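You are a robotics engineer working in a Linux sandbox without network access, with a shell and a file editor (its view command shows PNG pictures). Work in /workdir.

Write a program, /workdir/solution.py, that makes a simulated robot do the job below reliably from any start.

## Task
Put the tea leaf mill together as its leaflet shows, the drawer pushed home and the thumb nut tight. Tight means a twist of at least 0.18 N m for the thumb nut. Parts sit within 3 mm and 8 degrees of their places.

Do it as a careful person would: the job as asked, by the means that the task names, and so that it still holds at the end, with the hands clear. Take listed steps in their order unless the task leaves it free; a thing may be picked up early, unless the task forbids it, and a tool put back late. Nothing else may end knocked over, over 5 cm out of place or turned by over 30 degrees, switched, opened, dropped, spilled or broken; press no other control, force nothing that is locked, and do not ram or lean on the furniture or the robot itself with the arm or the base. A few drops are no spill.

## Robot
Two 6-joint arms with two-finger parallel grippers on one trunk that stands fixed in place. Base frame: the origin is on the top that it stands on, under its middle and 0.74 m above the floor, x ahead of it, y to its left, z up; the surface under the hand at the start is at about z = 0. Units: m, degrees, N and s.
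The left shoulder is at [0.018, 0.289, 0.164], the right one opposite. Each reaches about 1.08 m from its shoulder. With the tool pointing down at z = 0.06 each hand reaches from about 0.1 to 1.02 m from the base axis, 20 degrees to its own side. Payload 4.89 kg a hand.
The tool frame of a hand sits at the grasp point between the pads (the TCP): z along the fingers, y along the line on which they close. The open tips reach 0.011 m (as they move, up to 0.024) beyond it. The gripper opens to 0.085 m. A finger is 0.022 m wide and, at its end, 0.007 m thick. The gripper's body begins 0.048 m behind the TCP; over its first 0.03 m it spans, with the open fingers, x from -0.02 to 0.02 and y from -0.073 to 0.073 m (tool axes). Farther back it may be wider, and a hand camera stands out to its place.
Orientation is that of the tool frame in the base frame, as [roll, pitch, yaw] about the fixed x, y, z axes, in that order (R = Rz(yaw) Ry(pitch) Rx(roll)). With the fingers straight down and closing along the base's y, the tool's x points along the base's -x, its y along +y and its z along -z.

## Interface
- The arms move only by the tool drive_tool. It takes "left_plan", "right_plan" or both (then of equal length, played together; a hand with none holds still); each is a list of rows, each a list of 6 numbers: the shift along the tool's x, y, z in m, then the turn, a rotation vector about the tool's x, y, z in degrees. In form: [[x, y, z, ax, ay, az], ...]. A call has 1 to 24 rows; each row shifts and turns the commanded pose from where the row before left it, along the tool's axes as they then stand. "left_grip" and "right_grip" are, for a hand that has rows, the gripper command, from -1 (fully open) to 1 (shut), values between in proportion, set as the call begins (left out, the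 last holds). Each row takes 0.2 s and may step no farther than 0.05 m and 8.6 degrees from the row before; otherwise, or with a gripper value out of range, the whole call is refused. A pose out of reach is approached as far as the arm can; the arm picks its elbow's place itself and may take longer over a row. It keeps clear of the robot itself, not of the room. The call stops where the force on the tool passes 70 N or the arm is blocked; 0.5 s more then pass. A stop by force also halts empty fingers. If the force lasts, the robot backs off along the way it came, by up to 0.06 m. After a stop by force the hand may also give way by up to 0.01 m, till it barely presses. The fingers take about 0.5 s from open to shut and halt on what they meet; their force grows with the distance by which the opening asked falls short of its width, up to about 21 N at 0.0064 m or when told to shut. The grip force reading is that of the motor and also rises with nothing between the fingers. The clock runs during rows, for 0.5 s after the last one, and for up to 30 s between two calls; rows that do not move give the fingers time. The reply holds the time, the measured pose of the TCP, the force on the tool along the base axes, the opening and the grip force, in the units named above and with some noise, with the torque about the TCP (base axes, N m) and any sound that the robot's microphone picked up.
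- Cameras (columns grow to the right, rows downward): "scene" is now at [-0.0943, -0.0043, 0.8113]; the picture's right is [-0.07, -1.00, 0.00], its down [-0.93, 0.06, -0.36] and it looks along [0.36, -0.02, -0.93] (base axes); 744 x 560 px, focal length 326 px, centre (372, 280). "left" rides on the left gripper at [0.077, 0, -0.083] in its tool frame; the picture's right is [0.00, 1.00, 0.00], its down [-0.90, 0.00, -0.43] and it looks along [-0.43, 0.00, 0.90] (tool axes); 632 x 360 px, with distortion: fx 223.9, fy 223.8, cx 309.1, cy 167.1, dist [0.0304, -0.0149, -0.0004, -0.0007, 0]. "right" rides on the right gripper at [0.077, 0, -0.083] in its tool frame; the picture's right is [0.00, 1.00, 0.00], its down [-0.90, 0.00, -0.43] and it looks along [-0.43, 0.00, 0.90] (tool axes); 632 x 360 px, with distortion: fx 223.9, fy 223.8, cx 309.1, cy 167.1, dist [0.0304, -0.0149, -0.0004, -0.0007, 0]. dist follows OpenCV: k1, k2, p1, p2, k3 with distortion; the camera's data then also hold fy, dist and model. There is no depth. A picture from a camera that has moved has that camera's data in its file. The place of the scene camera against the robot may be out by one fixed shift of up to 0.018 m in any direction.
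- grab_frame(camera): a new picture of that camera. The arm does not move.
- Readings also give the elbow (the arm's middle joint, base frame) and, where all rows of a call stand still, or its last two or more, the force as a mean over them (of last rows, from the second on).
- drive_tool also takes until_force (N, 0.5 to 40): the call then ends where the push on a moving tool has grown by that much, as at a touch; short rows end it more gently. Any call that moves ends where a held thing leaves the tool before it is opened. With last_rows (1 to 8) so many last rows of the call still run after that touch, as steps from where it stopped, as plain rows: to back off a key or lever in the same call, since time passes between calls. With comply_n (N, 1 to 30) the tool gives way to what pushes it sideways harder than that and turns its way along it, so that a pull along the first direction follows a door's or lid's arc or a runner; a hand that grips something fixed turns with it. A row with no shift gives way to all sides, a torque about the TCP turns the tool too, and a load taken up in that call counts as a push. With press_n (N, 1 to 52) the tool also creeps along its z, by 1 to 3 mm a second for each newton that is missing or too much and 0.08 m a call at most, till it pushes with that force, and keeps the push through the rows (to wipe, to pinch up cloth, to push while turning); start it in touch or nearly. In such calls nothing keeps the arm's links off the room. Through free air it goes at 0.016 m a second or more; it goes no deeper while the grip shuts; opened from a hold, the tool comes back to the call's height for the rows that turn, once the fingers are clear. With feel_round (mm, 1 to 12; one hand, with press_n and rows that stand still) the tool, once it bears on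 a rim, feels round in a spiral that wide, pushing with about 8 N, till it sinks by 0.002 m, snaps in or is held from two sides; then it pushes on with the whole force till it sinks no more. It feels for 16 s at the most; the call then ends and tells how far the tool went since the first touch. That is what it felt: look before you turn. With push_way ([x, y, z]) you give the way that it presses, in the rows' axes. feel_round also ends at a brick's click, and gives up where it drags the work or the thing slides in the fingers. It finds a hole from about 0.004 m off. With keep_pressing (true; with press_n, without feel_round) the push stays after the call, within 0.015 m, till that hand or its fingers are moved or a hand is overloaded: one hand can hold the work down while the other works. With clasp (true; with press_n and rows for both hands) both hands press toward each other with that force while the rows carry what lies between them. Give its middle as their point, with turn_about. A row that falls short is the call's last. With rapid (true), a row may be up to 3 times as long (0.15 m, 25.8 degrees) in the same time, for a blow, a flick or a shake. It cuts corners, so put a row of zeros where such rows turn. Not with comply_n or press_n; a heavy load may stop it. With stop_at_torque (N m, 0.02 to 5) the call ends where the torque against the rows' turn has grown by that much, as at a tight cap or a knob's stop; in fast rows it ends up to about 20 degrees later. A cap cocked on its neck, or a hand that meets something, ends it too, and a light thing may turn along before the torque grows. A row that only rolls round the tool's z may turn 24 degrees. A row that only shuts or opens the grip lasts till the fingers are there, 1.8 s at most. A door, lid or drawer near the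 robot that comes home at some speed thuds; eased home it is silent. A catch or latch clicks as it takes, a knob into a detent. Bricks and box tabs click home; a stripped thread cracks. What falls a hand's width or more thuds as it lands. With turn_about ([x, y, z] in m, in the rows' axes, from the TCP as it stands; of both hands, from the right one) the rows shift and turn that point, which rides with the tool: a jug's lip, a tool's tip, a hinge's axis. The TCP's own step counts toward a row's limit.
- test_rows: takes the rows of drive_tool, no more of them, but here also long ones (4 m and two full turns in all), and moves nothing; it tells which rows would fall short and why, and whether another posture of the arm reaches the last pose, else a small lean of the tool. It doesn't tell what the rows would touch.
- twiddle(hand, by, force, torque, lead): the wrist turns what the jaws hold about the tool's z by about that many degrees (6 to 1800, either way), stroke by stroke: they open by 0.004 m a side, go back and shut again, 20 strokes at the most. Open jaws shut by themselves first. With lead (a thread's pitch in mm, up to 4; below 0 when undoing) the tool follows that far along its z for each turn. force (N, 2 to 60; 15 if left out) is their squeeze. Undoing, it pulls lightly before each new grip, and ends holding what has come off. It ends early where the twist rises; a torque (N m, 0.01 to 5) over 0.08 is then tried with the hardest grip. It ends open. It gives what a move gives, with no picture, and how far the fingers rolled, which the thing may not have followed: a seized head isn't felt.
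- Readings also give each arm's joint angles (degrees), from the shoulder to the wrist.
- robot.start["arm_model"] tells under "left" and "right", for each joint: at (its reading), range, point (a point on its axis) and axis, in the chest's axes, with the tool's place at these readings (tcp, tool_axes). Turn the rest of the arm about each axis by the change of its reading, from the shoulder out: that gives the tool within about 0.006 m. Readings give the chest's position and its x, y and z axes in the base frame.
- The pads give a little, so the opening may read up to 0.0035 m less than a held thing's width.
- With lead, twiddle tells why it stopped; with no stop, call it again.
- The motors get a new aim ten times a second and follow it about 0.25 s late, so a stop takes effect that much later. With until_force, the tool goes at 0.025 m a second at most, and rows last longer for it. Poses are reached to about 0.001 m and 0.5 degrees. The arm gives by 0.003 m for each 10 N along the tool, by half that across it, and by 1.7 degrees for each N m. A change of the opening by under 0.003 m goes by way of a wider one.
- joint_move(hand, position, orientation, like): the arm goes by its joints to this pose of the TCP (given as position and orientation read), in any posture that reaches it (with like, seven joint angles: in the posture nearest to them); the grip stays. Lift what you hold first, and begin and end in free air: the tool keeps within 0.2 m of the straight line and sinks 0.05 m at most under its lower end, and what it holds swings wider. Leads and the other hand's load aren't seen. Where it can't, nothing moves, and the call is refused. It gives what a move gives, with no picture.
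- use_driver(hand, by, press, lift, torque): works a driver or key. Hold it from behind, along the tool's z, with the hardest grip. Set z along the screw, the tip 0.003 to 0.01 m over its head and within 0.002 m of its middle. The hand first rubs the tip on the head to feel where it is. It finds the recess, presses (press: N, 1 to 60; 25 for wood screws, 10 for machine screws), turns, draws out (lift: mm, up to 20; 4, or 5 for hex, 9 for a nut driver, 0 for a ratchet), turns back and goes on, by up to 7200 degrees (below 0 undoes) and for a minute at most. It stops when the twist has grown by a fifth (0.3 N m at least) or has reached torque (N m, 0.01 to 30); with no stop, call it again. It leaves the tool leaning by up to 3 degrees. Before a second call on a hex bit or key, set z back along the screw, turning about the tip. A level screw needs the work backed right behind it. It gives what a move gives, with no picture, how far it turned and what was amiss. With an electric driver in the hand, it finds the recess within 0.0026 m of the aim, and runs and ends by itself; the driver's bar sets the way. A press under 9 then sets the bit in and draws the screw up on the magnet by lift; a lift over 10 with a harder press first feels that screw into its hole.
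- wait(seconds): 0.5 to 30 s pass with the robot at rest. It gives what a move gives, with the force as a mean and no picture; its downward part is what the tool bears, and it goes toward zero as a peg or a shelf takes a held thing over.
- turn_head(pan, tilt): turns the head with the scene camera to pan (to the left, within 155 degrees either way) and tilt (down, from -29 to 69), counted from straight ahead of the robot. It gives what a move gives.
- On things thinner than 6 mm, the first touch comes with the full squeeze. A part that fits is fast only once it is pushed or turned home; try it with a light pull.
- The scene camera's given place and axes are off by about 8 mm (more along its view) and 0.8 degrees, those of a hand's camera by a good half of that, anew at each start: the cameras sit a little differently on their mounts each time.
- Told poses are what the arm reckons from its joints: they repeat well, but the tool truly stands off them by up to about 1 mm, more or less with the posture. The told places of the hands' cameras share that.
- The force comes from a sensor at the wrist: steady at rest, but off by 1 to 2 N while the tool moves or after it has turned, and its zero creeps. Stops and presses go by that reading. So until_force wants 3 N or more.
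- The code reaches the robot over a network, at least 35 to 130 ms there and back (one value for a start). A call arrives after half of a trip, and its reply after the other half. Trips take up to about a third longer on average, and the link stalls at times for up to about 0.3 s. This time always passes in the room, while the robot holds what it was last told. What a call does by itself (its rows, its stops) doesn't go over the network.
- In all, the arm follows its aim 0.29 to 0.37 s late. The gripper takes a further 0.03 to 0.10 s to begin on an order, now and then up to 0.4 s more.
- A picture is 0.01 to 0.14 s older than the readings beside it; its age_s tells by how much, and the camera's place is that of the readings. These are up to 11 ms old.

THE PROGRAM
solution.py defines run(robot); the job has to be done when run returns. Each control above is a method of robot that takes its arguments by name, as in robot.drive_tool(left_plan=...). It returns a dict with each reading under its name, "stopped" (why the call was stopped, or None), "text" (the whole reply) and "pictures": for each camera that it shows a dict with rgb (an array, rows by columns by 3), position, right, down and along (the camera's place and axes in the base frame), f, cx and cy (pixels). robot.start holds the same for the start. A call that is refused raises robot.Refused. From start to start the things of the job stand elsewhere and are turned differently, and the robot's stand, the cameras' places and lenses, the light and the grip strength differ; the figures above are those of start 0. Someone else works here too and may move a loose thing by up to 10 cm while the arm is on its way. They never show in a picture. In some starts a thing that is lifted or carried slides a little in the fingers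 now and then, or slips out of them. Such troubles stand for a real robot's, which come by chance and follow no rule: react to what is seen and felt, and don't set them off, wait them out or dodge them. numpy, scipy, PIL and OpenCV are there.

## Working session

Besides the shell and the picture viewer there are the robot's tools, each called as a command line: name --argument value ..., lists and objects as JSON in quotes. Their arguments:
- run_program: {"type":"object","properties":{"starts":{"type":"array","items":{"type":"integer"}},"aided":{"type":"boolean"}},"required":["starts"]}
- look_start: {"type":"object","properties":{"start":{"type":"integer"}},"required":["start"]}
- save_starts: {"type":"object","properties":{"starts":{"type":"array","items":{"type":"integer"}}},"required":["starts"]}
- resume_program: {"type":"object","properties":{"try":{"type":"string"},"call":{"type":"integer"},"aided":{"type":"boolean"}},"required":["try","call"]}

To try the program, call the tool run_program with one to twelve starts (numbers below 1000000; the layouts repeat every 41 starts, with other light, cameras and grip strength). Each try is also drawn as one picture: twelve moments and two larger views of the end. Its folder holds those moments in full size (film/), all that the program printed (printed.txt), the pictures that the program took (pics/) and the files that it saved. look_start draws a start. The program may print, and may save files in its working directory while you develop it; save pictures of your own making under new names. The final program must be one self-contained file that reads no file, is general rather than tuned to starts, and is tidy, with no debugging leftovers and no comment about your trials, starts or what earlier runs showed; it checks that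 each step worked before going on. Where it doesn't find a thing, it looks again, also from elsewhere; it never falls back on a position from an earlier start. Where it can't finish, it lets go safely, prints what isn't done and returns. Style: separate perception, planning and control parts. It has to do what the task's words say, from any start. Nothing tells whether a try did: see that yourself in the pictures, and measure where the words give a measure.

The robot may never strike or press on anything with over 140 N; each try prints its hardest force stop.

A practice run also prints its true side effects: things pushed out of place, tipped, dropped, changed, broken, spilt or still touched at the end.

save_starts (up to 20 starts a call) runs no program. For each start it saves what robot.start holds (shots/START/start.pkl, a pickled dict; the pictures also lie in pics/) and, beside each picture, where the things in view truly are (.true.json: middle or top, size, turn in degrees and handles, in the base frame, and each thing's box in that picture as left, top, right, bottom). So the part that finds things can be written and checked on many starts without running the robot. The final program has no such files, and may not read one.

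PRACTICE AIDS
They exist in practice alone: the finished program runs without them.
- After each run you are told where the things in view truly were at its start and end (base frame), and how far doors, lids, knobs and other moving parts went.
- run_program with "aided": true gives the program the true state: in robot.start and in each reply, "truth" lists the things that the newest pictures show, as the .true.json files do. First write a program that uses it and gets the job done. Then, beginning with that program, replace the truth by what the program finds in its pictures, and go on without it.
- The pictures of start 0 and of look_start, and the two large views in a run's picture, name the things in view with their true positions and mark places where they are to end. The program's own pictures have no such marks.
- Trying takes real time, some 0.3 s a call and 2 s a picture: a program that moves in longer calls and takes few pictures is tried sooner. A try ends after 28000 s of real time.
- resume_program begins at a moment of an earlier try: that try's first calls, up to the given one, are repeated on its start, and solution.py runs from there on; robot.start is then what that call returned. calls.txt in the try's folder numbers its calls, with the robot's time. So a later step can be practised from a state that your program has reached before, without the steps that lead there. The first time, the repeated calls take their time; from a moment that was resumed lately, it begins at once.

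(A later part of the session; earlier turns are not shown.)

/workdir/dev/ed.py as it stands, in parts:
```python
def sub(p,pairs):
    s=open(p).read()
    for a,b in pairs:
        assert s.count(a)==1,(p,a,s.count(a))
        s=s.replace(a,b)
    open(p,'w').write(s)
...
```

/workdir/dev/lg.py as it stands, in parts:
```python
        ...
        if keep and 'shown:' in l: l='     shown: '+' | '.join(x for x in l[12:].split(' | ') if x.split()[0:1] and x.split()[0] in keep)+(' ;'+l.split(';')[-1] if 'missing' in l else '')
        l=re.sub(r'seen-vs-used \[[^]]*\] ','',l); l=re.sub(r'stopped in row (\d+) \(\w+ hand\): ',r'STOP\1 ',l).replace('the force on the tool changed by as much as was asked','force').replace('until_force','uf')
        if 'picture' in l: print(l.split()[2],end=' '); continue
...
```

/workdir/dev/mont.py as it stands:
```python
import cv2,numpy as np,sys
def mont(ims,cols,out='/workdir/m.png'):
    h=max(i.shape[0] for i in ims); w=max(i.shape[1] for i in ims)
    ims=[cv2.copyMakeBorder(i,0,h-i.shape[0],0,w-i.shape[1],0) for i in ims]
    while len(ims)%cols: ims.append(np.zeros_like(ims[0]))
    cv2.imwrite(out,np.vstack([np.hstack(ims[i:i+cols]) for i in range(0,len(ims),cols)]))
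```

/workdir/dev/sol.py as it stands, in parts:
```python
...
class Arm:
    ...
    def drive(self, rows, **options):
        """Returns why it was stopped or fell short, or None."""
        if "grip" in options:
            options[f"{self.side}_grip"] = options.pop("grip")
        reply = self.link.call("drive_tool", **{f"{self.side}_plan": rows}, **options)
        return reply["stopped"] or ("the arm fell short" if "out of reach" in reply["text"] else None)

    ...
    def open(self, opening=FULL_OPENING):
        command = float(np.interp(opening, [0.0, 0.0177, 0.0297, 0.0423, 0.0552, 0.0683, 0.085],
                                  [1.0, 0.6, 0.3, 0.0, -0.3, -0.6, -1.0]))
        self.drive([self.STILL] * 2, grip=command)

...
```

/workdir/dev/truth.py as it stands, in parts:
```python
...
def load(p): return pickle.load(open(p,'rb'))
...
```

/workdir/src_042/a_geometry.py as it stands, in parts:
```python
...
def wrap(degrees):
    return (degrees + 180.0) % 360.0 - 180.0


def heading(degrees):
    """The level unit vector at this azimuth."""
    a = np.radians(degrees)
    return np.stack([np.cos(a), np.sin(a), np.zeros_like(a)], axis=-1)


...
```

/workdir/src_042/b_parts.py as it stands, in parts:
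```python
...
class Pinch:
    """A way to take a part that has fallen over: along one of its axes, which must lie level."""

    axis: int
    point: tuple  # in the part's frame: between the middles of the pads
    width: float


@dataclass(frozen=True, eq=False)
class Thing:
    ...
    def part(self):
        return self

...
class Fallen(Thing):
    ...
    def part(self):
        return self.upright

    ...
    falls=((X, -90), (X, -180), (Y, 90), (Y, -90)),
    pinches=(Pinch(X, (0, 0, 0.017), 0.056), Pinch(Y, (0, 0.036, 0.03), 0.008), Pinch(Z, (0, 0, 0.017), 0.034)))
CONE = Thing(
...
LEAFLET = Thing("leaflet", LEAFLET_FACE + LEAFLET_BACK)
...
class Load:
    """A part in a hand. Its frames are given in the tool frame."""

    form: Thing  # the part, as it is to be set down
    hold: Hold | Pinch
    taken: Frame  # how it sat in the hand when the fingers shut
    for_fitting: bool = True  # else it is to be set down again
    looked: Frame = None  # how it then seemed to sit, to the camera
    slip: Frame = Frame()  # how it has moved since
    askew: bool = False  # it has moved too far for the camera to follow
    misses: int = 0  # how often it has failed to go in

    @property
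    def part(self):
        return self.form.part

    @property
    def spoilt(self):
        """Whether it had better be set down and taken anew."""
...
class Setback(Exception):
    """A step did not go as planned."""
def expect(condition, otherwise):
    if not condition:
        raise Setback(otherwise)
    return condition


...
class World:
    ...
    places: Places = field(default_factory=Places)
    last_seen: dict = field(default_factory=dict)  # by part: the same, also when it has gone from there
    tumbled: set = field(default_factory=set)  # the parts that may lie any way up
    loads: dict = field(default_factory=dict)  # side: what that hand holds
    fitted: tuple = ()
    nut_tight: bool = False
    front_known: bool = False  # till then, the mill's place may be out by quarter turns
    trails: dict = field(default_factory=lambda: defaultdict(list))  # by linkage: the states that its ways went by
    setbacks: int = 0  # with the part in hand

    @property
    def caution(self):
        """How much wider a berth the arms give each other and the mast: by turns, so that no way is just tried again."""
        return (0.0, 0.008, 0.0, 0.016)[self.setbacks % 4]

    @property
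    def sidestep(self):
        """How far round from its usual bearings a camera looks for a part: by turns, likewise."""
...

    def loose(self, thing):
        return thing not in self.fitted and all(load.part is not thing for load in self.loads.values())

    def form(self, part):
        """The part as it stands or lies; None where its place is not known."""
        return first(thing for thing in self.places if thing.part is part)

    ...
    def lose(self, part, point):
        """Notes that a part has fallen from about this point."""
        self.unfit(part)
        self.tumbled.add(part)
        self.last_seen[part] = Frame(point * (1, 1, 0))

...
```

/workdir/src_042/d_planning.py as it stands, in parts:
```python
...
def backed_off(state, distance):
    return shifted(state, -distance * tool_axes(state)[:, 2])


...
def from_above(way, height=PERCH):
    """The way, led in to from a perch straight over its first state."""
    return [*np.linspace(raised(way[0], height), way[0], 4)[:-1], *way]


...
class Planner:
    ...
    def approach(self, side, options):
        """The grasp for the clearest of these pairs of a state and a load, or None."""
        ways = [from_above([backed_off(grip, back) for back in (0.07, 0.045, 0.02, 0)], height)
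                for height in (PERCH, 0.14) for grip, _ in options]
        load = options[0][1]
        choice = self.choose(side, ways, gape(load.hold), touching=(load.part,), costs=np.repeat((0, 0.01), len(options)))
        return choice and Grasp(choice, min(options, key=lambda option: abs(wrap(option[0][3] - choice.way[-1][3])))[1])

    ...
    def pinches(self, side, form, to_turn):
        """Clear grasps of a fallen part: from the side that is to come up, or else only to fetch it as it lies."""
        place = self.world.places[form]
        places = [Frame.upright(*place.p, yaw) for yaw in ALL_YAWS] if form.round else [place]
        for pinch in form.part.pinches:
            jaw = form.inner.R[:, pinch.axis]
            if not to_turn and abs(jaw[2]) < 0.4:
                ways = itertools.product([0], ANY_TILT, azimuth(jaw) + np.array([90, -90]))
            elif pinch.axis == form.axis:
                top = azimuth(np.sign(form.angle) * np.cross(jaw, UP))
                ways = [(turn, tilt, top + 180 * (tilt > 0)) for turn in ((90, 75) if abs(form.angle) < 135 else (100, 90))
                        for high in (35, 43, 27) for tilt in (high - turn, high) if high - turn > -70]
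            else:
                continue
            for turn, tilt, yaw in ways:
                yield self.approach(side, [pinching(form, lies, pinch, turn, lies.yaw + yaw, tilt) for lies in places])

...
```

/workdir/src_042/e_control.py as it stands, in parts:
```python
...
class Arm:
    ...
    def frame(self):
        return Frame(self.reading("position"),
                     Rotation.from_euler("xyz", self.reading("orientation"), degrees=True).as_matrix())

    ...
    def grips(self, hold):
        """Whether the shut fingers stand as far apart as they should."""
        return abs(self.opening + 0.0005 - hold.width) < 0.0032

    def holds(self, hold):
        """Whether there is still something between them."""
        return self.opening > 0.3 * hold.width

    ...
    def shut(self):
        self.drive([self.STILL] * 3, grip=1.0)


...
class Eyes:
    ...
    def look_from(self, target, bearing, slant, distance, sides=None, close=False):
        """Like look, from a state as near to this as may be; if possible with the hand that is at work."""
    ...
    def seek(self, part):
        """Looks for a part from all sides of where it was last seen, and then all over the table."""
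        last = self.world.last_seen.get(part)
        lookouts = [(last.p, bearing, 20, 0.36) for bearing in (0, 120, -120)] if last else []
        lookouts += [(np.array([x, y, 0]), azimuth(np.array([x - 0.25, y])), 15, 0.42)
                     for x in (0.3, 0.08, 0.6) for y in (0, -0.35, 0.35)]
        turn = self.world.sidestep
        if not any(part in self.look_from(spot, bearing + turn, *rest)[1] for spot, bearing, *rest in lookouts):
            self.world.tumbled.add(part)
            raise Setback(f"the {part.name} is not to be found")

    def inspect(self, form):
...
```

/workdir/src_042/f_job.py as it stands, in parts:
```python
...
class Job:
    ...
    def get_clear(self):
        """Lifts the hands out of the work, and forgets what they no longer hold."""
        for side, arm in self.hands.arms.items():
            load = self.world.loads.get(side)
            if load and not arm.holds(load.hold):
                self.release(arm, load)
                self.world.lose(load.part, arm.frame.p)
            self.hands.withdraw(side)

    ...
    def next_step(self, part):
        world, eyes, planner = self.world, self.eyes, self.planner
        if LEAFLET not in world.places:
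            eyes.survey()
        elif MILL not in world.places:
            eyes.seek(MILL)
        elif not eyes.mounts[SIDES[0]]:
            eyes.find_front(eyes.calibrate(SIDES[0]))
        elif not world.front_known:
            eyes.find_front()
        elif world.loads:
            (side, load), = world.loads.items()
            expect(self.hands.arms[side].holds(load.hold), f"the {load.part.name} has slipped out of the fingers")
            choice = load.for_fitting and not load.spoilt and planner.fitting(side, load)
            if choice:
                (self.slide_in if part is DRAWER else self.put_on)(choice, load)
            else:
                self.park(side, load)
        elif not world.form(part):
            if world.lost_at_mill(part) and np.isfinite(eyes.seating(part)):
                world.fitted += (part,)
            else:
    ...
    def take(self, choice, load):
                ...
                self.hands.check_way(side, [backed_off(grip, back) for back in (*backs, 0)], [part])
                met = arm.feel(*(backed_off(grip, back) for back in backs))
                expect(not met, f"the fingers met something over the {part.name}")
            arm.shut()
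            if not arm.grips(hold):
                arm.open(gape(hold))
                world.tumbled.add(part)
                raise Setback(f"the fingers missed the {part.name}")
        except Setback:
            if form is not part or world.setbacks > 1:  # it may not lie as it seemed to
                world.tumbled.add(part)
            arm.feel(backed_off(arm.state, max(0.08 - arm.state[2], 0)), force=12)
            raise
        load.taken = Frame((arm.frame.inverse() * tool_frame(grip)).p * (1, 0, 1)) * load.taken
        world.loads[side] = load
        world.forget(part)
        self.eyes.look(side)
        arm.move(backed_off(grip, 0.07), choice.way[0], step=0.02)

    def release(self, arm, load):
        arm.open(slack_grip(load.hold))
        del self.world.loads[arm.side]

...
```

```bash
cd /workdir; cat dev/data.py; cat > dev/t_x.py <<'E'
from data import *
import sys
ims=[]
for n in (30,31,32,33,34,35):
    d=pickle.load(open('/workdir/runs/042_start65/v%03d.pkl'%n,'rb'))
    ims.append(cv2.cvtColor(np.uint8(d['pic']['rgb']),cv2.COLOR_RGB2BGR))
cv2.imwrite('/workdir/m.png',np.vstack([np.hstack(ims[i:i+2]) for i in (0,2,4)]))
E
rm -f m.png; cd dev; python3 t_x.py
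```

```text
from truth import *
from mont import mont
import glob,os
_m=load('/workdir/shots/0/start.pkl'); LINK={h:Linkage(_m['arm_model'][h],np.array(_m['chest position'])) for h in SIDES}
class _L: pass
_l=_L(); _l.readings=_m; NOMINAL=Frame(CAMERA_IN_TOOL,(Arm(_l,'right',LINK['right']).frame.inverse()*camera_frame(_m['pictures']['right'])).R)
def view_of(f,offset=None):
    d=load(f); side=d.get('side','right'); l=_L(); l.readings=d['last']; arms={h:Arm(l,h,LINK[h]) for h in SIDES}
    caps=[*MAST,*arm_capsules(LINK[side],arms[side].state)[:6],*arm_capsules(LINK[OTHER[side]],arms[OTHER[side]].state)]
    v=View(d['pic'],arms[side].frame,arms[side].opening,Frame(*d['camera']) if 'camera' in d else NOMINAL,caps,offset); v.side=side; v.name=f[5:-4]
    T={**d.get('known',{}),**{t['name']:t for t in d['truth'] or []}}
    v.truth={BYNAME[n]:true_place(t) for n,t in T.items()}; v.raw={BYNAME[n]:t for n,t in T.items()}; v.inview=[BYNAME[t['name']] for t in d['truth'] or []]
    return v
RUNS=sorted(glob.glob('runs/014_*'),key=lambda p:int(p.split('start')[1]))
def bgr(v,g=0.7): return (255*(v.rgb[...,::-1]/255.)**g).astype(np.uint8).copy()
def crop(v,shape,place,others=(),size=300,pad=12,dots=True,tag=''):
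    P,N=outline(v,Body(shape,place),[Body(shape,place),*others],2.0); uv=v.project(place(P)); all_=v.project(place(shape.vertices))
    c=(all_.min(0)+all_.max(0))/2; r=(all_.max(0)-all_.min(0)).max()/2+pad; k=size/(2*r)
    A=np.array([[k,0,size/2-k*c[0]],[0,k,size/2-k*c[1]]]); im=cv2.warpAffine(bgr(v),A,(size,size),flags=cv2.INTER_CUBIC)
    if len(P) and dots:
        o,s=edges_near(v,uv,N,1.5)
        for p,oo,ss in zip(uv@A[:,:2].T+A[:,2],o,s): cv2.circle(im,tuple(int(round(x)) for x in p),1,(0,255,0) if ss>2.5 and abs(oo)<.9 else (0,0,255),-1)
    cv2.putText(im,tag,(3,12),0,0.4,(0,255,255),1)
    return im
def tw(F): return np.r_[F.p*1000,Rotation.from_matrix(F.R).as_rotvec(degrees=True)]
def thing_of(n): return BYNAME[n] if isinstance(n,str) else tipped(BYNAME[n[0]],*n[1:])
def logged(f):
    """view + world as the program had them"""
    d=load(f); m=d['mount'] and Frame(*d['mount']); v=view_of(f,m)
    W=World(); W.table=d['table']; W.fitted=tuple(BYNAME[n] for n in d['fitted'])
    for n,p in d['places'].items(): W.put(thing_of(n),Frame(*p))
    W.tumbled={BYNAME[n] for n in d.get('tumbled',())}
    for n,p in d.get('last_seen',{}).items(): W.last_seen.setdefault(BYNAME[n],Frame(*p))
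    v.step=d['step']; v.load=None
    if d['load']:
        part=thing_of(d['load'][0]); v.load=W.loads[v.side]=Load(part,Hold((0,0,0),d['load'][2],()),Frame(*d['load'][1]))
    return v,W

def recal(run,side='right'):
    fs=[f for f in sorted(glob.glob(run+'/v*.pkl')) if load(f)['step']=='calibrate' and load(f)['side']==side][:4]
    vs=[logged(f) for f in fs]
    return calibrate(vs[-1][1],[v for v,_ in vs])
```

View /workdir/m.png

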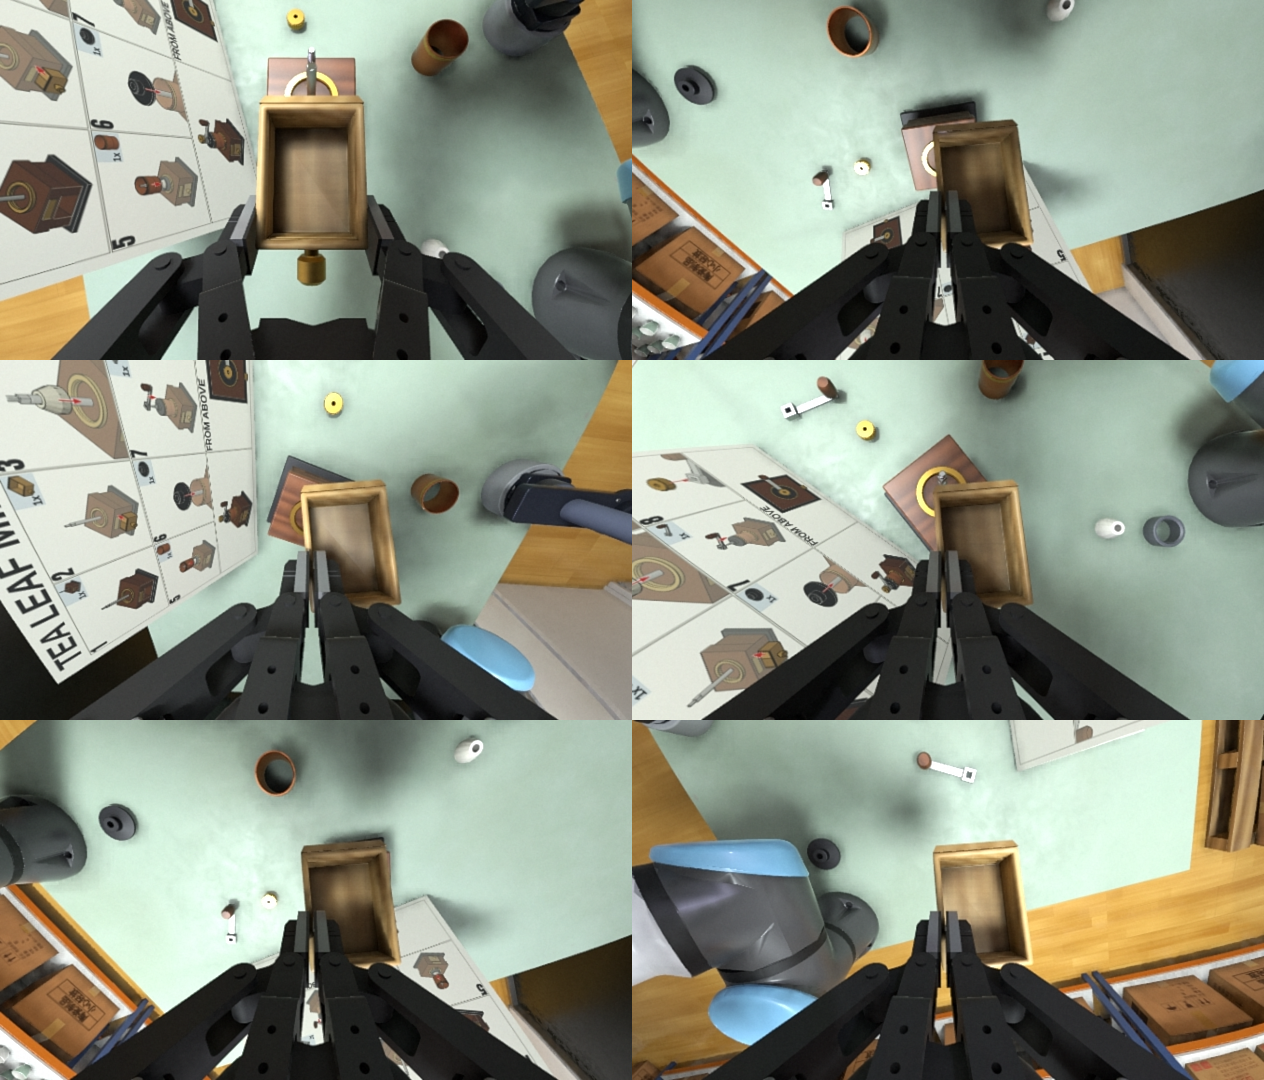

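```bash
cd /workdir; cat > dev/e1.py <<'E'
from ed import *
sub('/workdir/src/b_parts.py',[
('''    point: tuple  # in the part's frame: between the middles of the pads
    width: float
''','''    point: tuple  # in the part's frame: between the middles of the pads
    width: float
    inside: bool = False  # one finger goes into the part, so it must come from the open side
'''),
("Pinch(Y, (0, 0.036, 0.03), 0.008)","Pinch(Y, (0, 0.036, 0.03), 0.008, inside=True)"),
("    askew: bool = False  # it has moved too far for the camera to follow\n","    askew: bool = False  # it has moved too far to tell how it sits\n"),
('''    setbacks: int = 0  # with the part in hand
''','''    failed_grips: list = field(default_factory=list)  # the states in which a hand did not get the part it was after
    setbacks: int = 0  # with the part in hand
'''),
('''    def loose(self, thing):''','''    def in_vain(self, grip):
        """Whether much this grip has failed twice."""
        return sum(np.linalg.norm(grip[:3] - other[:3]) < 0.008 and np.abs(wrap(grip[3:] - other[3:])).max() < 7
                   for other in self.failed_grips) > 1

    def loose(self, thing):'''),
])
sub('/workdir/src/d_planning.py',[
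('''        ways = [from_above([backed_off(grip, back) for back in (0.07, 0.045, 0.02, 0)], height)
''','''        options = [(grip, load) for grip, load in options if not self.world.in_vain(grip)]
        if not options:
            return None
        ways = [from_above([backed_off(grip, back) for back in (0.07, 0.045, 0.02, 0)], height)
'''),
('''            if not to_turn and abs(jaw[2]) < 0.4:
''','''            if not to_turn and not pinch.inside and abs(jaw[2]) < 0.4:
'''),
('''            elif pinch.axis == form.axis:
''','''            elif to_turn and pinch.axis == form.axis:
'''),
])
sub('/workdir/src/e_control.py',[
('''        turn = self.world.sidestep
        if not any(part in self.look_from(spot, bearing + turn, *rest)[1] for spot, bearing, *rest in lookouts):
            self.world.tumbled.add(part)
            raise Setback(f"the {part.name} is not to be found")
''','''        aside = 0.13 if self.world.loads else 0.0  # what is held hides the middle of the picture
        for spot, bearing, slant, distance in lookouts:
            bearing += self.world.sidestep
            if part in self.look_from(spot + aside * heading(bearing - 90), bearing, slant, distance)[1]:
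                return
        self.world.tumbled.add(part)
        raise Setback(f"the {part.name} is not to be found")
'''),
])
sub('/workdir/src/f_job.py',[
('''            if load and not arm.holds(load.hold):
                self.release(arm, load)
                self.world.lose(load.part, arm.frame.p)
''','''            if load and not arm.grips(load.hold):
                load.askew = True
                arm.shut()
                if not arm.holds(load.hold):
                    self.release(arm, load)
                    self.world.lose(load.part, arm.frame.p)
'''),
('''        world, eyes, planner = self.world, self.eyes, self.planner
        if LEAFLET''','''        world, eyes, planner = self.world, self.eyes, self.planner
        for side, load in world.loads.items():
            expect(self.hands.arms[side].holds(load.hold), f"the {load.part.name} has slipped out of the fingers")
        if LEAFLET'''),
('''            (side, load), = world.loads.items()
            expect(self.hands.arms[side].holds(load.hold), f"the {load.part.name} has slipped out of the fingers")
''','''            (side, load), = world.loads.items()
'''),
('''        except Setback:
            if form is not part or''','''        except Setback:
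            world.failed_grips.append(choice.way[-1])
            if form is not part or'''),
])
E
cd dev; python3 e1.py; cd ..; python3 dev/build.py; grep -n "def heading" -A5 src/a_geometry.py; grep -n "def wrap" -A4 src/a_geometry.py; python3 dev/resume.py 042_start65 187
```

```text
33:def heading(degrees):
34-    """The level unit vector at this azimuth."""
35-    a = np.radians(degrees)
36-    return np.stack([np.cos(a), np.sin(a), np.zeros_like(a)], axis=-1)
37-
38-
29:def wrap(degrees):
30-    return (degrees + 180.0) % 360.0 - 180.0
31-
32-
33-def heading(degrees):
```

resume_program --try "runs/042_start65" --call 187 --aided true

```text
start 65: the program ran to its end; ended at 2101 s after 909 calls; force stops 0; side effects: none; picture: runs/043_start65/film.png
truly, at the start (base frame, m): leaf mill base middle [0.354, 0.057, 0.085], turned 83.0 degrees; burr cone middle [0.242, 0.294, 0.013], turned 172.0 degrees; burr ring middle [0.198, 0.364, 0.01], turned 13.0 degrees; hopper lid middle [0.097, -0.273, 0.011], turned 122.0 degrees; mill crank middle [0.35, -0.205, 0.018], turned 149.0 degrees; leaflet middle [0.554, -0.032, 0.133], turned -90.0 degrees
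truly, at the end (base frame, m): leaf mill base middle [0.343, 0.054, 0.085], turned 165.0 degrees; powder drawer middle [0.348, 0.074, 0.031], turned 165.0 degrees; copper hopper middle [0.342, 0.054, 0.106], turned -173.0 degrees; hopper lid middle [0.343, 0.054, 0.136], turned 131.0 degrees; mill crank middle [0.309, 0.064, 0.165], turned 162.0 degrees; thumb nut middle [0.343, 0.054, 0.166], turned 29.0 degrees; leaflet middle [0.554, -0.032, 0.133], turned -90.0 degrees
[653] Setback: the fingers missed the powder drawer
[725] Setback: the fingers missed the powder drawer
[885] Setback: stopped in row 12 (right hand): the held thing left the tool; the commanded pose is now the measured one
[1176] Setback: stopped in row 10 (right hand): the held thing left the tool; the commanded pose is now the measured one
[1240] Setback: the fingers met something over the copper hopper
[1310] Setback: the fingers met something over the copper hopper
[1389] Setback: the fingers met something over the copper hopper
[1469] Setback: stopped in row 14 (right hand): the held thing left the tool; the commanded pose is now the measured one
[1713] Setback: stopped in row 12 (right hand): the held thing left the tool; the commanded pose is now the measured one
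[2101] end; calls 1096 pictures 190 real 5199 s cpu 309 s
```

```bash
cd /workdir; grep -E "^>>|PRINT|ATTITUDE|STOP|stopped in|grip': 1.0" runs/043_start65/log.txt | sed -E "s/ M \[[^]]*\]//; s/drive_tool //; s/; the commanded pose.*//; s/stopped in row ([0-9]+) \(\w+ hand\): /STOP /; s/the force on the tool changed by as much as was asked/force/" | cut -c1-170 | head -150
```

```text
>> inspect powder drawer
     ATTITUDE ('drawer(X-180)', [114.8, -62.8, 0.0, 0.0, 0.0, 72.4]) true [0.105, -0.059, 0.017] tilt 180 yaw 72.0
>> take right [150.0, 14.0, 44.0, 45.0, 0.0] score 0.015 hopper
  #217 t424.4 r 3 rows {'right_grip': 1.0} [149.8, 14.3, 43.9, 44.9, 0.3] F [0.1, -0.2, 0.4] o 0.0577  
>> park right hopper
  #225 t441.9 r 14 rows {'until_force': 4} [160.7, 34.9, 43.6, 44.9, 0.1] F [0.5, 0.3, 0.8] o 0.0577 STOP force
>> take right [114.0, -63.0, 29.0, 162.0, 0.0] score 0.011 drawer(X-180)
  #238 t468.4 r 3 rows {'right_grip': 1.0} [114.2, -62.0, 29.1, 162.7, 0.1] F [0.1, 0.4, -0.1] o 0.0566  
>> park right drawer(X-180)
  #246 t486.7 r 17 rows {'until_force': 4} [238.9, -65.5, 29.2, 207.8, 0.1] F [-0.1, -0.5, 0.6] o 0.0566 STOP force
>> inspect powder drawer
     ATTITUDE ('drawer(X-180)', [239.5, -65.2, 0.0, 0.0, 0.0, 117.9]) true [0.23, -0.069, 0.017] tilt 180 yaw 118.0
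>> take right [234.0, -68.0, 27.0, 28.0, 35.0] score 0.008 drawer(X-80)
  #280 t560.4 r 3 rows {'right_grip': 1.0} [233.7, -68.9, 27.2, 27.6, 35.0] F [-0.9, 0.8, 0.9] o 0.0566  
>> park right drawer(X-80)
>> inspect powder drawer
     ATTITUDE ('drawer(X-90)', [220.2, -67.5, 0.0, 0.0, 0.0, 72.7]) true [0.22, -0.067, 0.051] tilt 90 yaw 73.0
>> take right [214.0, -66.0, 50.0, 163.0, -32.0] score 0.013 drawer(X-15)
  #326 t649.7 r 3 rows {'right_grip': 1.0} [213.9, -64.6, 50.9, 162.0, -31.7] F [-0.4, -0.5, 2.8] o 0.0589  
PRINT Setback: the fingers missed the powder drawer
>> inspect powder drawer
     ATTITUDE ('drawer(X-90)', [220.8, -66.7, 0.0, 0.0, 0.0, 72.6]) true [0.22, -0.066, 0.051] tilt 90 yaw 73.0
>> take right [215.0, -65.0, 50.0, 163.0, -32.0] score 0.013 drawer(X-15)
  #360 t721.5 r 3 rows {'right_grip': 1.0} [214.0, -64.0, 50.1, 163.1, -32.0] F [0.1, 0.0, 0.8] o 0.0593  
PRINT Setback: the fingers missed the powder drawer
>> inspect powder drawer
     ATTITUDE ('drawer(X-90)', [221.0, -66.0, 0.0, 0.0, 0.0, 72.8]) true [0.221, -0.066, 0.051] tilt 90 yaw 73.0
>> take right [221.0, -66.0, 52.0, 163.0, 0.0] score 0.013 drawer(X-90)
  #396 t798.3 r 3 rows {'right_grip': 1.0} [222.0, -65.0, 53.0, 163.0, -0.4] F [-0.2, 0.7, 3.2] o 0.0569  
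>> park right drawer(X-90)
  #404 t813.4 r 12 rows {'until_force': 4} [230.8, -70.9, 53.6, 162.6, 0.0] F [-0.2, 0.9, 1.3] o 0.0566 STOP force
>> inspect powder drawer
     ATTITUDE ('drawer(X-90)', [230.2, -70.8, 0.0, 0.0, 0.0, 72.4]) true [0.23, -0.07, 0.051] tilt 90 yaw 73.0
>> take right [225.0, -69.0, 51.0, -18.0, 27.0] score 0.006 drawer
  #438 t878.1 r 3 rows {'right_grip': 1.0} [225.5, -69.3, 51.9, -17.5, 27.1] F [-0.1, -0.1, -0.1] o 0.0573  
>> park right drawer
  #443 t884.7 r 14 rows  [221.7, -94.8, 224.8, -52.4, -42.1] F [0.7, -0.1, -0.5] o 0.0 STOP the held thing left the tool
PRINT Setback: STOP the held thing left the tool
  #444 t886.0 r 3 rows {'right_grip': 1.0} [221.6, -94.9, 224.7, -52.2, -42.1] F [0.3, 0.3, -0.1] o 0.0  
>> seek powder drawer
>> inspect powder drawer
     ATTITUDE ('drawer', [282.6, -137.8, 0.0, 0.0, 0.0, 71.7]) true [0.292, -0.14, 0.017] tilt 0 yaw 72.0
>> take right [283.0, -138.0, 28.0, -18.0, 0.0] score 0.014 drawer
  #478 t963.9 r 3 rows {'right_grip': 1.0} [282.5, -138.2, 28.4, -18.1, 0.2] F [0.2, -0.4, 0.1] o 0.0566  
>> park right drawer
>> take right [248.0, -111.0, 31.0, -18.0, -32.0] score 0.015 drawer
  #499 t1003.1 r 3 rows {'right_grip': 1.0} [249.3, -111.0, 31.1, -18.3, -32.0] F [0.1, 0.0, 0.3] o 0.0566  
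>> slide_in right [384.0, 144.0, 44.0, 74.0, -32.0] score 0.014 drawer
>> push_home   
  #515 t1036.2 r 3 rows {'right_grip': 1.0} [398.7, 195.1, 44.1, 74.1, -32.1] F [-0.5, -0.3, 0.3] o 0.0  
  #516 t1039.4 r 12 rows {'until_force': 3} [383.6, 144.5, 43.9, 73.5, -31.9] F [0.5, 1.6, -0.6] o 0.0 STOP force
>> check powder drawer
>> seating powder drawer
>> take right [248.0, 292.0, 28.0, -30.0, -32.0] score 0.009 cone
  #537 t1074.7 r 3 rows {'right_grip': 1.0} [248.5, 290.3, 28.2, -30.0, -31.9] F [-0.6, 1.4, 2.4] o 0.0316  
>> put_on right [363.0, 52.0, 103.0, -30.0, -32.0] score 0.015 cone
>> check burr cone
>> seating burr cone
>> take right [202.0, 362.0, 32.0, -45.0, -32.0] score 0.006 ring
  #571 t1128.5 r 3 rows {'right_grip': 1.0} [201.9, 360.7, 31.8, -45.0, -32.1] F [0.4, 0.1, -0.3] o 0.0472  
>> put_on right [359.0, 50.0, 107.0, -75.0, -32.0] score 0.015 ring
>> check burr ring
>> seating burr ring
>> take right [159.0, 35.0, 47.0, -105.0, 0.0] score 0.015 hopper
  #599 t1173.2 r 3 rows {'right_grip': 1.0} [159.3, 34.6, 47.5, -105.4, -0.3] F [-0.7, 0.2, 0.2] o 0.0573  
  #602 t1176.1 r 11 rows  [159.7, 35.1, 179.9, -104.9, -0.2] F [0.0, 0.6, 0.1] o 0.0 STOP the held thing left the tool
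PRINT Setback: STOP the held thing left the tool
  #603 t1177.4 r 3 rows {'right_grip': 1.0} [159.7, 35.1, 179.9, -104.9, -0.2] F [-0.3, 0.2, 0.2] o 0.0  
>> seek copper hopper
>> inspect copper hopper
     ATTITUDE ('hopper(X180)', [62.3, 62.9, 0.0, 0.0, 0.0, 1.7]) true [0.062, 0.063, 0.025] tilt 180 yaw -8.0
>> take right [71.0, 68.0, 27.0, 30.0, -65.0] score 0.002 hopper(X80)
  #639 t1236.9 r 12 rows {'until_force': 5.0} [83.2, 77.0, 35.0, 30.0, -64.6] F [0.9, 0.0, -0.3] o 0.0823 STOP the arm was blocked (forearm on something outside)
PRINT Setback: the fingers met something over the copper hopper
>> inspect copper hopper
     ATTITUDE ('hopper(X180)', [62.7, 63.1, 0.0, 0.0, 0.0, 0.5]) true [0.062, 0.063, 0.025] tilt 180 yaw -8.0
>> take right [72.0, 66.0, 27.0, 15.0, -65.0] score 0.004 hopper(X80)
  #681 t1306.5 r 11 rows {'until_force': 5.0} [74.8, 65.7, 28.8, 15.0, -64.6] F [-0.1, -0.1, 0.0] o 0.0823 STOP the arm was blocked (forearm on something outside)
PRINT Setback: the fingers met something over the copper hopper
>> inspect copper hopper
     ATTITUDE ('hopper(X180)', [62.8, 62.8, 0.0, 0.0, 0.0, 0.5]) true [0.062, 0.063, 0.025] tilt 180 yaw -8.0
>> take right [72.0, 68.0, 27.0, 30.0, -65.0] score -0.007 hopper(X80)
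  #727 t1386.2 r 12 rows {'until_force': 5.0} [80.4, 74.1, 34.6, 30.1, -64.8] F [0.0, -0.3, -0.4] o 0.0823 STOP the arm was blocked (forearm on something outside)
PRINT Setback: the fingers met something over the copper hopper
>> inspect copper hopper
     ATTITUDE ('hopper(X180)', [62.4, 63.2, 0.0, 0.0, 0.0, 0.6]) true [0.062, 0.063, 0.025] tilt 180 yaw -8.0
>> take right [72.0, 66.0, 27.0, 15.0, -65.0] score 0.002 hopper(X80)
  #772 t1464.1 r 3 rows {'right_grip': 1.0} [73.7, 65.3, 28.5, 14.8, -65.2] F [-0.3, 0.4, 3.3] o 0.0581  {'the right forearm leant on something, up to 27 N': '', 'hardest
  #775 t1468.7 r 14 rows  [133.7, 82.5, 223.3, 14.8, -65.1] F [-0.1, 0.0, -0.4] o 0.0 STOP the held thing left the tool
PRINT Setback: STOP the held thing left the tool
  #776 t1470.0 r 3 rows {'right_grip': 1.0} [133.7, 82.5, 223.3, 14.8, -65.1] F [-0.1, 0.3, -0.2] o 0.0  {'hardest press of base, trunk or arm so far': '67 N', 'stops so 
>> seek copper hopper
>> inspect copper hopper
     ATTITUDE ('hopper(X90)', [214.8, 171.4, 0.0, 0.0, 0.0, 138.9]) true [0.214, 0.172, 0.029] tilt 90 yaw -41.0
>> take right [221.0, 179.0, 38.0, 229.0, 35.0] score -0.019 hopper
  #823 t1555.6 r 3 rows {'right_grip': 1.0} [220.2, 179.3, 38.7, 228.4, 35.0] F [-0.1, -0.2, 0.7] o 0.0577  {'hardest press of base, trunk or arm so far': '67 N', 'stops 
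>> park right hopper
  #843 t1594.4 r 16 rows {'until_force': 4} [237.4, 146.9, 38.8, 45.3, -54.9] F [0.3, 0.3, 0.5] o 0.0569 STOP force
>> inspect copper hopper
     ATTITUDE ('hopper', [229.8, 138.9, 0.0, 0.0, 0.0, 0.7]) true [0.229, 0.14, 0.025] tilt 0 yaw -169.0
>> take right [230.0, 139.0, 47.0, -30.0, 0.0] score 0.015 hopper
  #883 t1662.0 r 3 rows {'right_grip': 1.0} [229.2, 139.3, 46.7, -30.1, -0.0] F [0.4, 0.2, 0.0] o 0.0581  {'hardest press of base, trunk or arm so far': '67 N', 'stops so
>> put_on right [344.0, 51.0, 128.0, -30.0, -0.0] score 0.015 hopper
  #892 t1676.0 r 21 rows {'until_force': 12, 'comply_n': 1.5} [343.2, 51.8, 131.1, -29.5, 0.3] F [0.2, 0.2, 0.9] o 0.0569 STOP force
>> check copper hopper
>> seating copper hopper
>> take right [95.0, -267.0, 40.0, 105.0, -32.0] score 0.011 lid
  #910 t1707.7 r 3 rows {'right_grip': 1.0} [95.9, -267.0, 40.5, 105.2, -32.0] F [-0.1, 0.1, 0.1] o 0.0222  {'hardest press of base, trunk or arm so far': '67 N', 'stops 
  #913 t1713.0 r 12 rows  [86.6, -231.1, 225.2, 105.2, -31.5] F [-0.6, 0.1, -0.5] o 0.0 STOP the held thing left the tool
PRINT Setback: STOP the held thing left the tool
  #914 t1714.3 r 3 rows {'right_grip': 1.0} [86.6, -231.1, 225.1, 105.2, -31.5] F [-0.6, 0.1, -0.8] o 0.0  {'hardest press of base, trunk or arm so far': '67 N', 'stops s
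>> seek hopper lid
>> inspect hopper lid
     ATTITUDE ('lid', [73.4, -230.3, 0.0, 0.0, 0.0, 2.3]) true [0.074, -0.23, 0.011] tilt 0 yaw 129.0
>> take right [75.0, -223.0, 40.0, 75.0, -32.0] score 0.014 lid
  #954 t1784.2 r 3 rows {'right_grip': 1.0} [75.5, -224.2, 40.7, 74.9, -31.9] F [-0.4, 0.1, 0.9] o 0.0238  {'hardest press of base, trunk or arm so far': '67 N', 'stops s
>> put_on right [346.0, 57.0, 166.0, 75.0, -32.0] score 0.015 lid
>> check hopper lid
>> seating hopper lid
>> take right [388.0, -229.0, 26.0, 154.0, 0.0] score 0.012 crank
  #984 t1834.3 r 3 rows {'right_grip': 1.0} [387.2, -228.6, 25.7, 153.1, -0.2] F [0.1, 0.3, 0.3] o 0.0199  {'hardest press of base, trunk or arm so far': '67 N', 'stops s
>> put_on right [344.0, 51.0, 173.0, 167.0, -0.0] score 0.015 crank
  #993 t1847.0 r 8 rows {'until_force': 12, 'comply_n': 1.5} [344.4, 51.0, 183.5, 167.3, 0.2] F [0.3, -0.5, -0.6] o 0.0199 STOP force
  #995 t1856.2 r 2 rows {'press_n': 8, 'feel_round': 3} [343.7, 52.9, 173.5, 166.3, -0.0] F [3.6, -1.8, -0.2] o 0.0199 STOP it sank and bears again, or is held from two s
     TEXT t: 1856.2 | the right tool went since the first touch: [-0.001, 0.0016, 0.0] | hardest press of base, trunk or arm so far: 67 N | stops so far: 3 | STOP it sank
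>> check mill crank
>> seating mill crank
>> take right [337.0, -106.0, 29.0, -105.0, 0.0] score 0.015 nut
  #1012 t1887.7 r 3 rows {'right_grip': 1.0} [336.2, -106.7, 28.7, -105.4, -0.1] F [-0.1, 0.3, 0.5] o 0.0277  {'hardest press of base, trunk or arm so far': '67 N', 'stop
>> put_on right [344.0, 54.0, 187.0, -105.0, -0.0] score 0.012 nut
  #1025 t1907.6 r 5 rows {'until_force': 5, 'comply_n': 1.5} [343.9, 53.7, 199.6, 194.9, 0.1] F [-0.6, -0.2, -0.6] o 0.0269 STOP force
  #1027 t1923.7 r 2 rows {'press_n': 8, 'feel_round': 3} [343.4, 52.9, 195.3, 193.8, 0.1] F [0.7, -0.2, 0.9] o 0.0269 STOP it sank and bears again, or is held from two si
     TEXT t: 1923.7 | the right tool went since the first touch: [-0.0003, -0.0002, -0.001] | hardest press of base, trunk or arm so far: 67 N | stops so far: 3 | STOP it
>> tighten   
  #1028 t1928.1 r 16 rows {'stop_at_torque': 0.1} [343.5, 52.8, 194.8, -8.5, -0.0] F [-3.5, -4.4, 1.0] o 0.0269 STOP the torque grew by the amount asked
  #1034 t1943.0 r 3 rows {'right_grip': 1.0} [343.8, 53.5, 188.0, 194.8, -0.5] F [0.2, 1.2, 0.4] o 0.0277  {'hardest press of base, trunk or arm so far': '67 N', 'stops s
  #1035 t1947.0 r 16 rows {'stop_at_torque': 0.1} [342.6, 53.4, 187.3, -4.7, -0.0] F [-4.0, -4.5, 0.6] o 0.0277 STOP the torque grew by the amount asked
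  #1041 t1961.4 r 3 rows {'right_grip': 1.0} [343.6, 53.8, 188.4, 195.0, -0.2] F [-0.2, -0.2, -0.3] o 0.0281  {'hardest press of base, trunk or arm so far': '67 N', 'stop
  #1042 t1965.0 r 16 rows {'stop_at_torque': 0.1} [343.1, 53.7, 187.9, 18.4, -0.0] F [-3.3, -3.9, 2.3] o 0.0281 STOP the torque grew by the amount asked
  #1048 t1979.8 r 3 rows {'right_grip': 1.0} [343.5, 53.6, 187.8, 195.1, 0.0] F [-1.4, 1.7, 1.3] o 0.0277  {'hardest press of base, trunk or arm so far': '67 N', 'stops s
  #1049 t1984.0 r 17 rows {'stop_at_torque': 0.1} [343.3, 53.4, 187.5, 11.7, -0.3] F [-3.4, -2.9, 1.6] o 0.0277 STOP the torque grew by the amount asked
  #1055 t1999.2 r 3 rows {'right_grip': 1.0} [343.0, 53.4, 187.9, 195.0, 0.2] F [-3.0, 2.0, 0.3] o 0.0281  {'hardest press of base, trunk or arm so far': '67 N', 'stops s
  #1056 t2003.1 r 16 rows {'stop_at_torque': 0.1} [343.8, 53.6, 187.4, 21.3, 0.0] F [-2.2, -3.8, 1.3] o 0.0281 STOP the torque grew by the amount asked
  #1062 t2018.2 r 3 rows {'right_grip': 1.0} [343.2, 53.3, 188.2, 194.9, -0.4] F [-0.1, -0.9, 2.6] o 0.0277  {'hardest press of base, trunk or arm so far': '67 N', 'stops
  #1063 t2022.2 r 16 rows {'stop_at_torque': 0.1} [343.1, 53.3, 187.7, 23.9, -0.1] F [-3.1, -4.1, 1.8] o 0.0277 STOP the torque grew by the amount asked
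  #1069 t2036.5 r 3 rows {'right_grip': 1.0} [344.0, 53.5, 187.8, 195.0, -0.2] F [-0.4, 1.5, -0.2] o 0.0273  {'hardest press of base, trunk or arm so far': '67 N', 'stops
  #1070 t2039.8 r 16 rows {'stop_at_torque': 0.1} [342.5, 53.0, 187.3, 14.6, -0.2] F [-3.6, -3.5, 1.8] o 0.0273 STOP the torque grew by the amount asked
  #1076 t2054.6 r 3 rows {'right_grip': 1.0} [343.2, 53.3, 187.8, 194.8, 0.2] F [-0.3, -0.1, 1.3] o 0.0273  {'hardest press of base, trunk or arm so far': '67 N', 'stops 
  #1077 t2058.0 r 16 rows {'stop_at_torque': 0.1} [342.8, 53.2, 187.3, 10.3, 0.2] F [-2.7, -3.8, 0.9] o 0.0273 STOP the torque grew by the amount asked
  #1083 t2072.4 r 3 rows {'right_grip': 1.0} [343.8, 53.4, 188.0, 194.8, -0.0] F [-0.7, 1.0, 0.5] o 0.0273  {'hardest press of base, trunk or arm so far': '67 N', 'stops 
```

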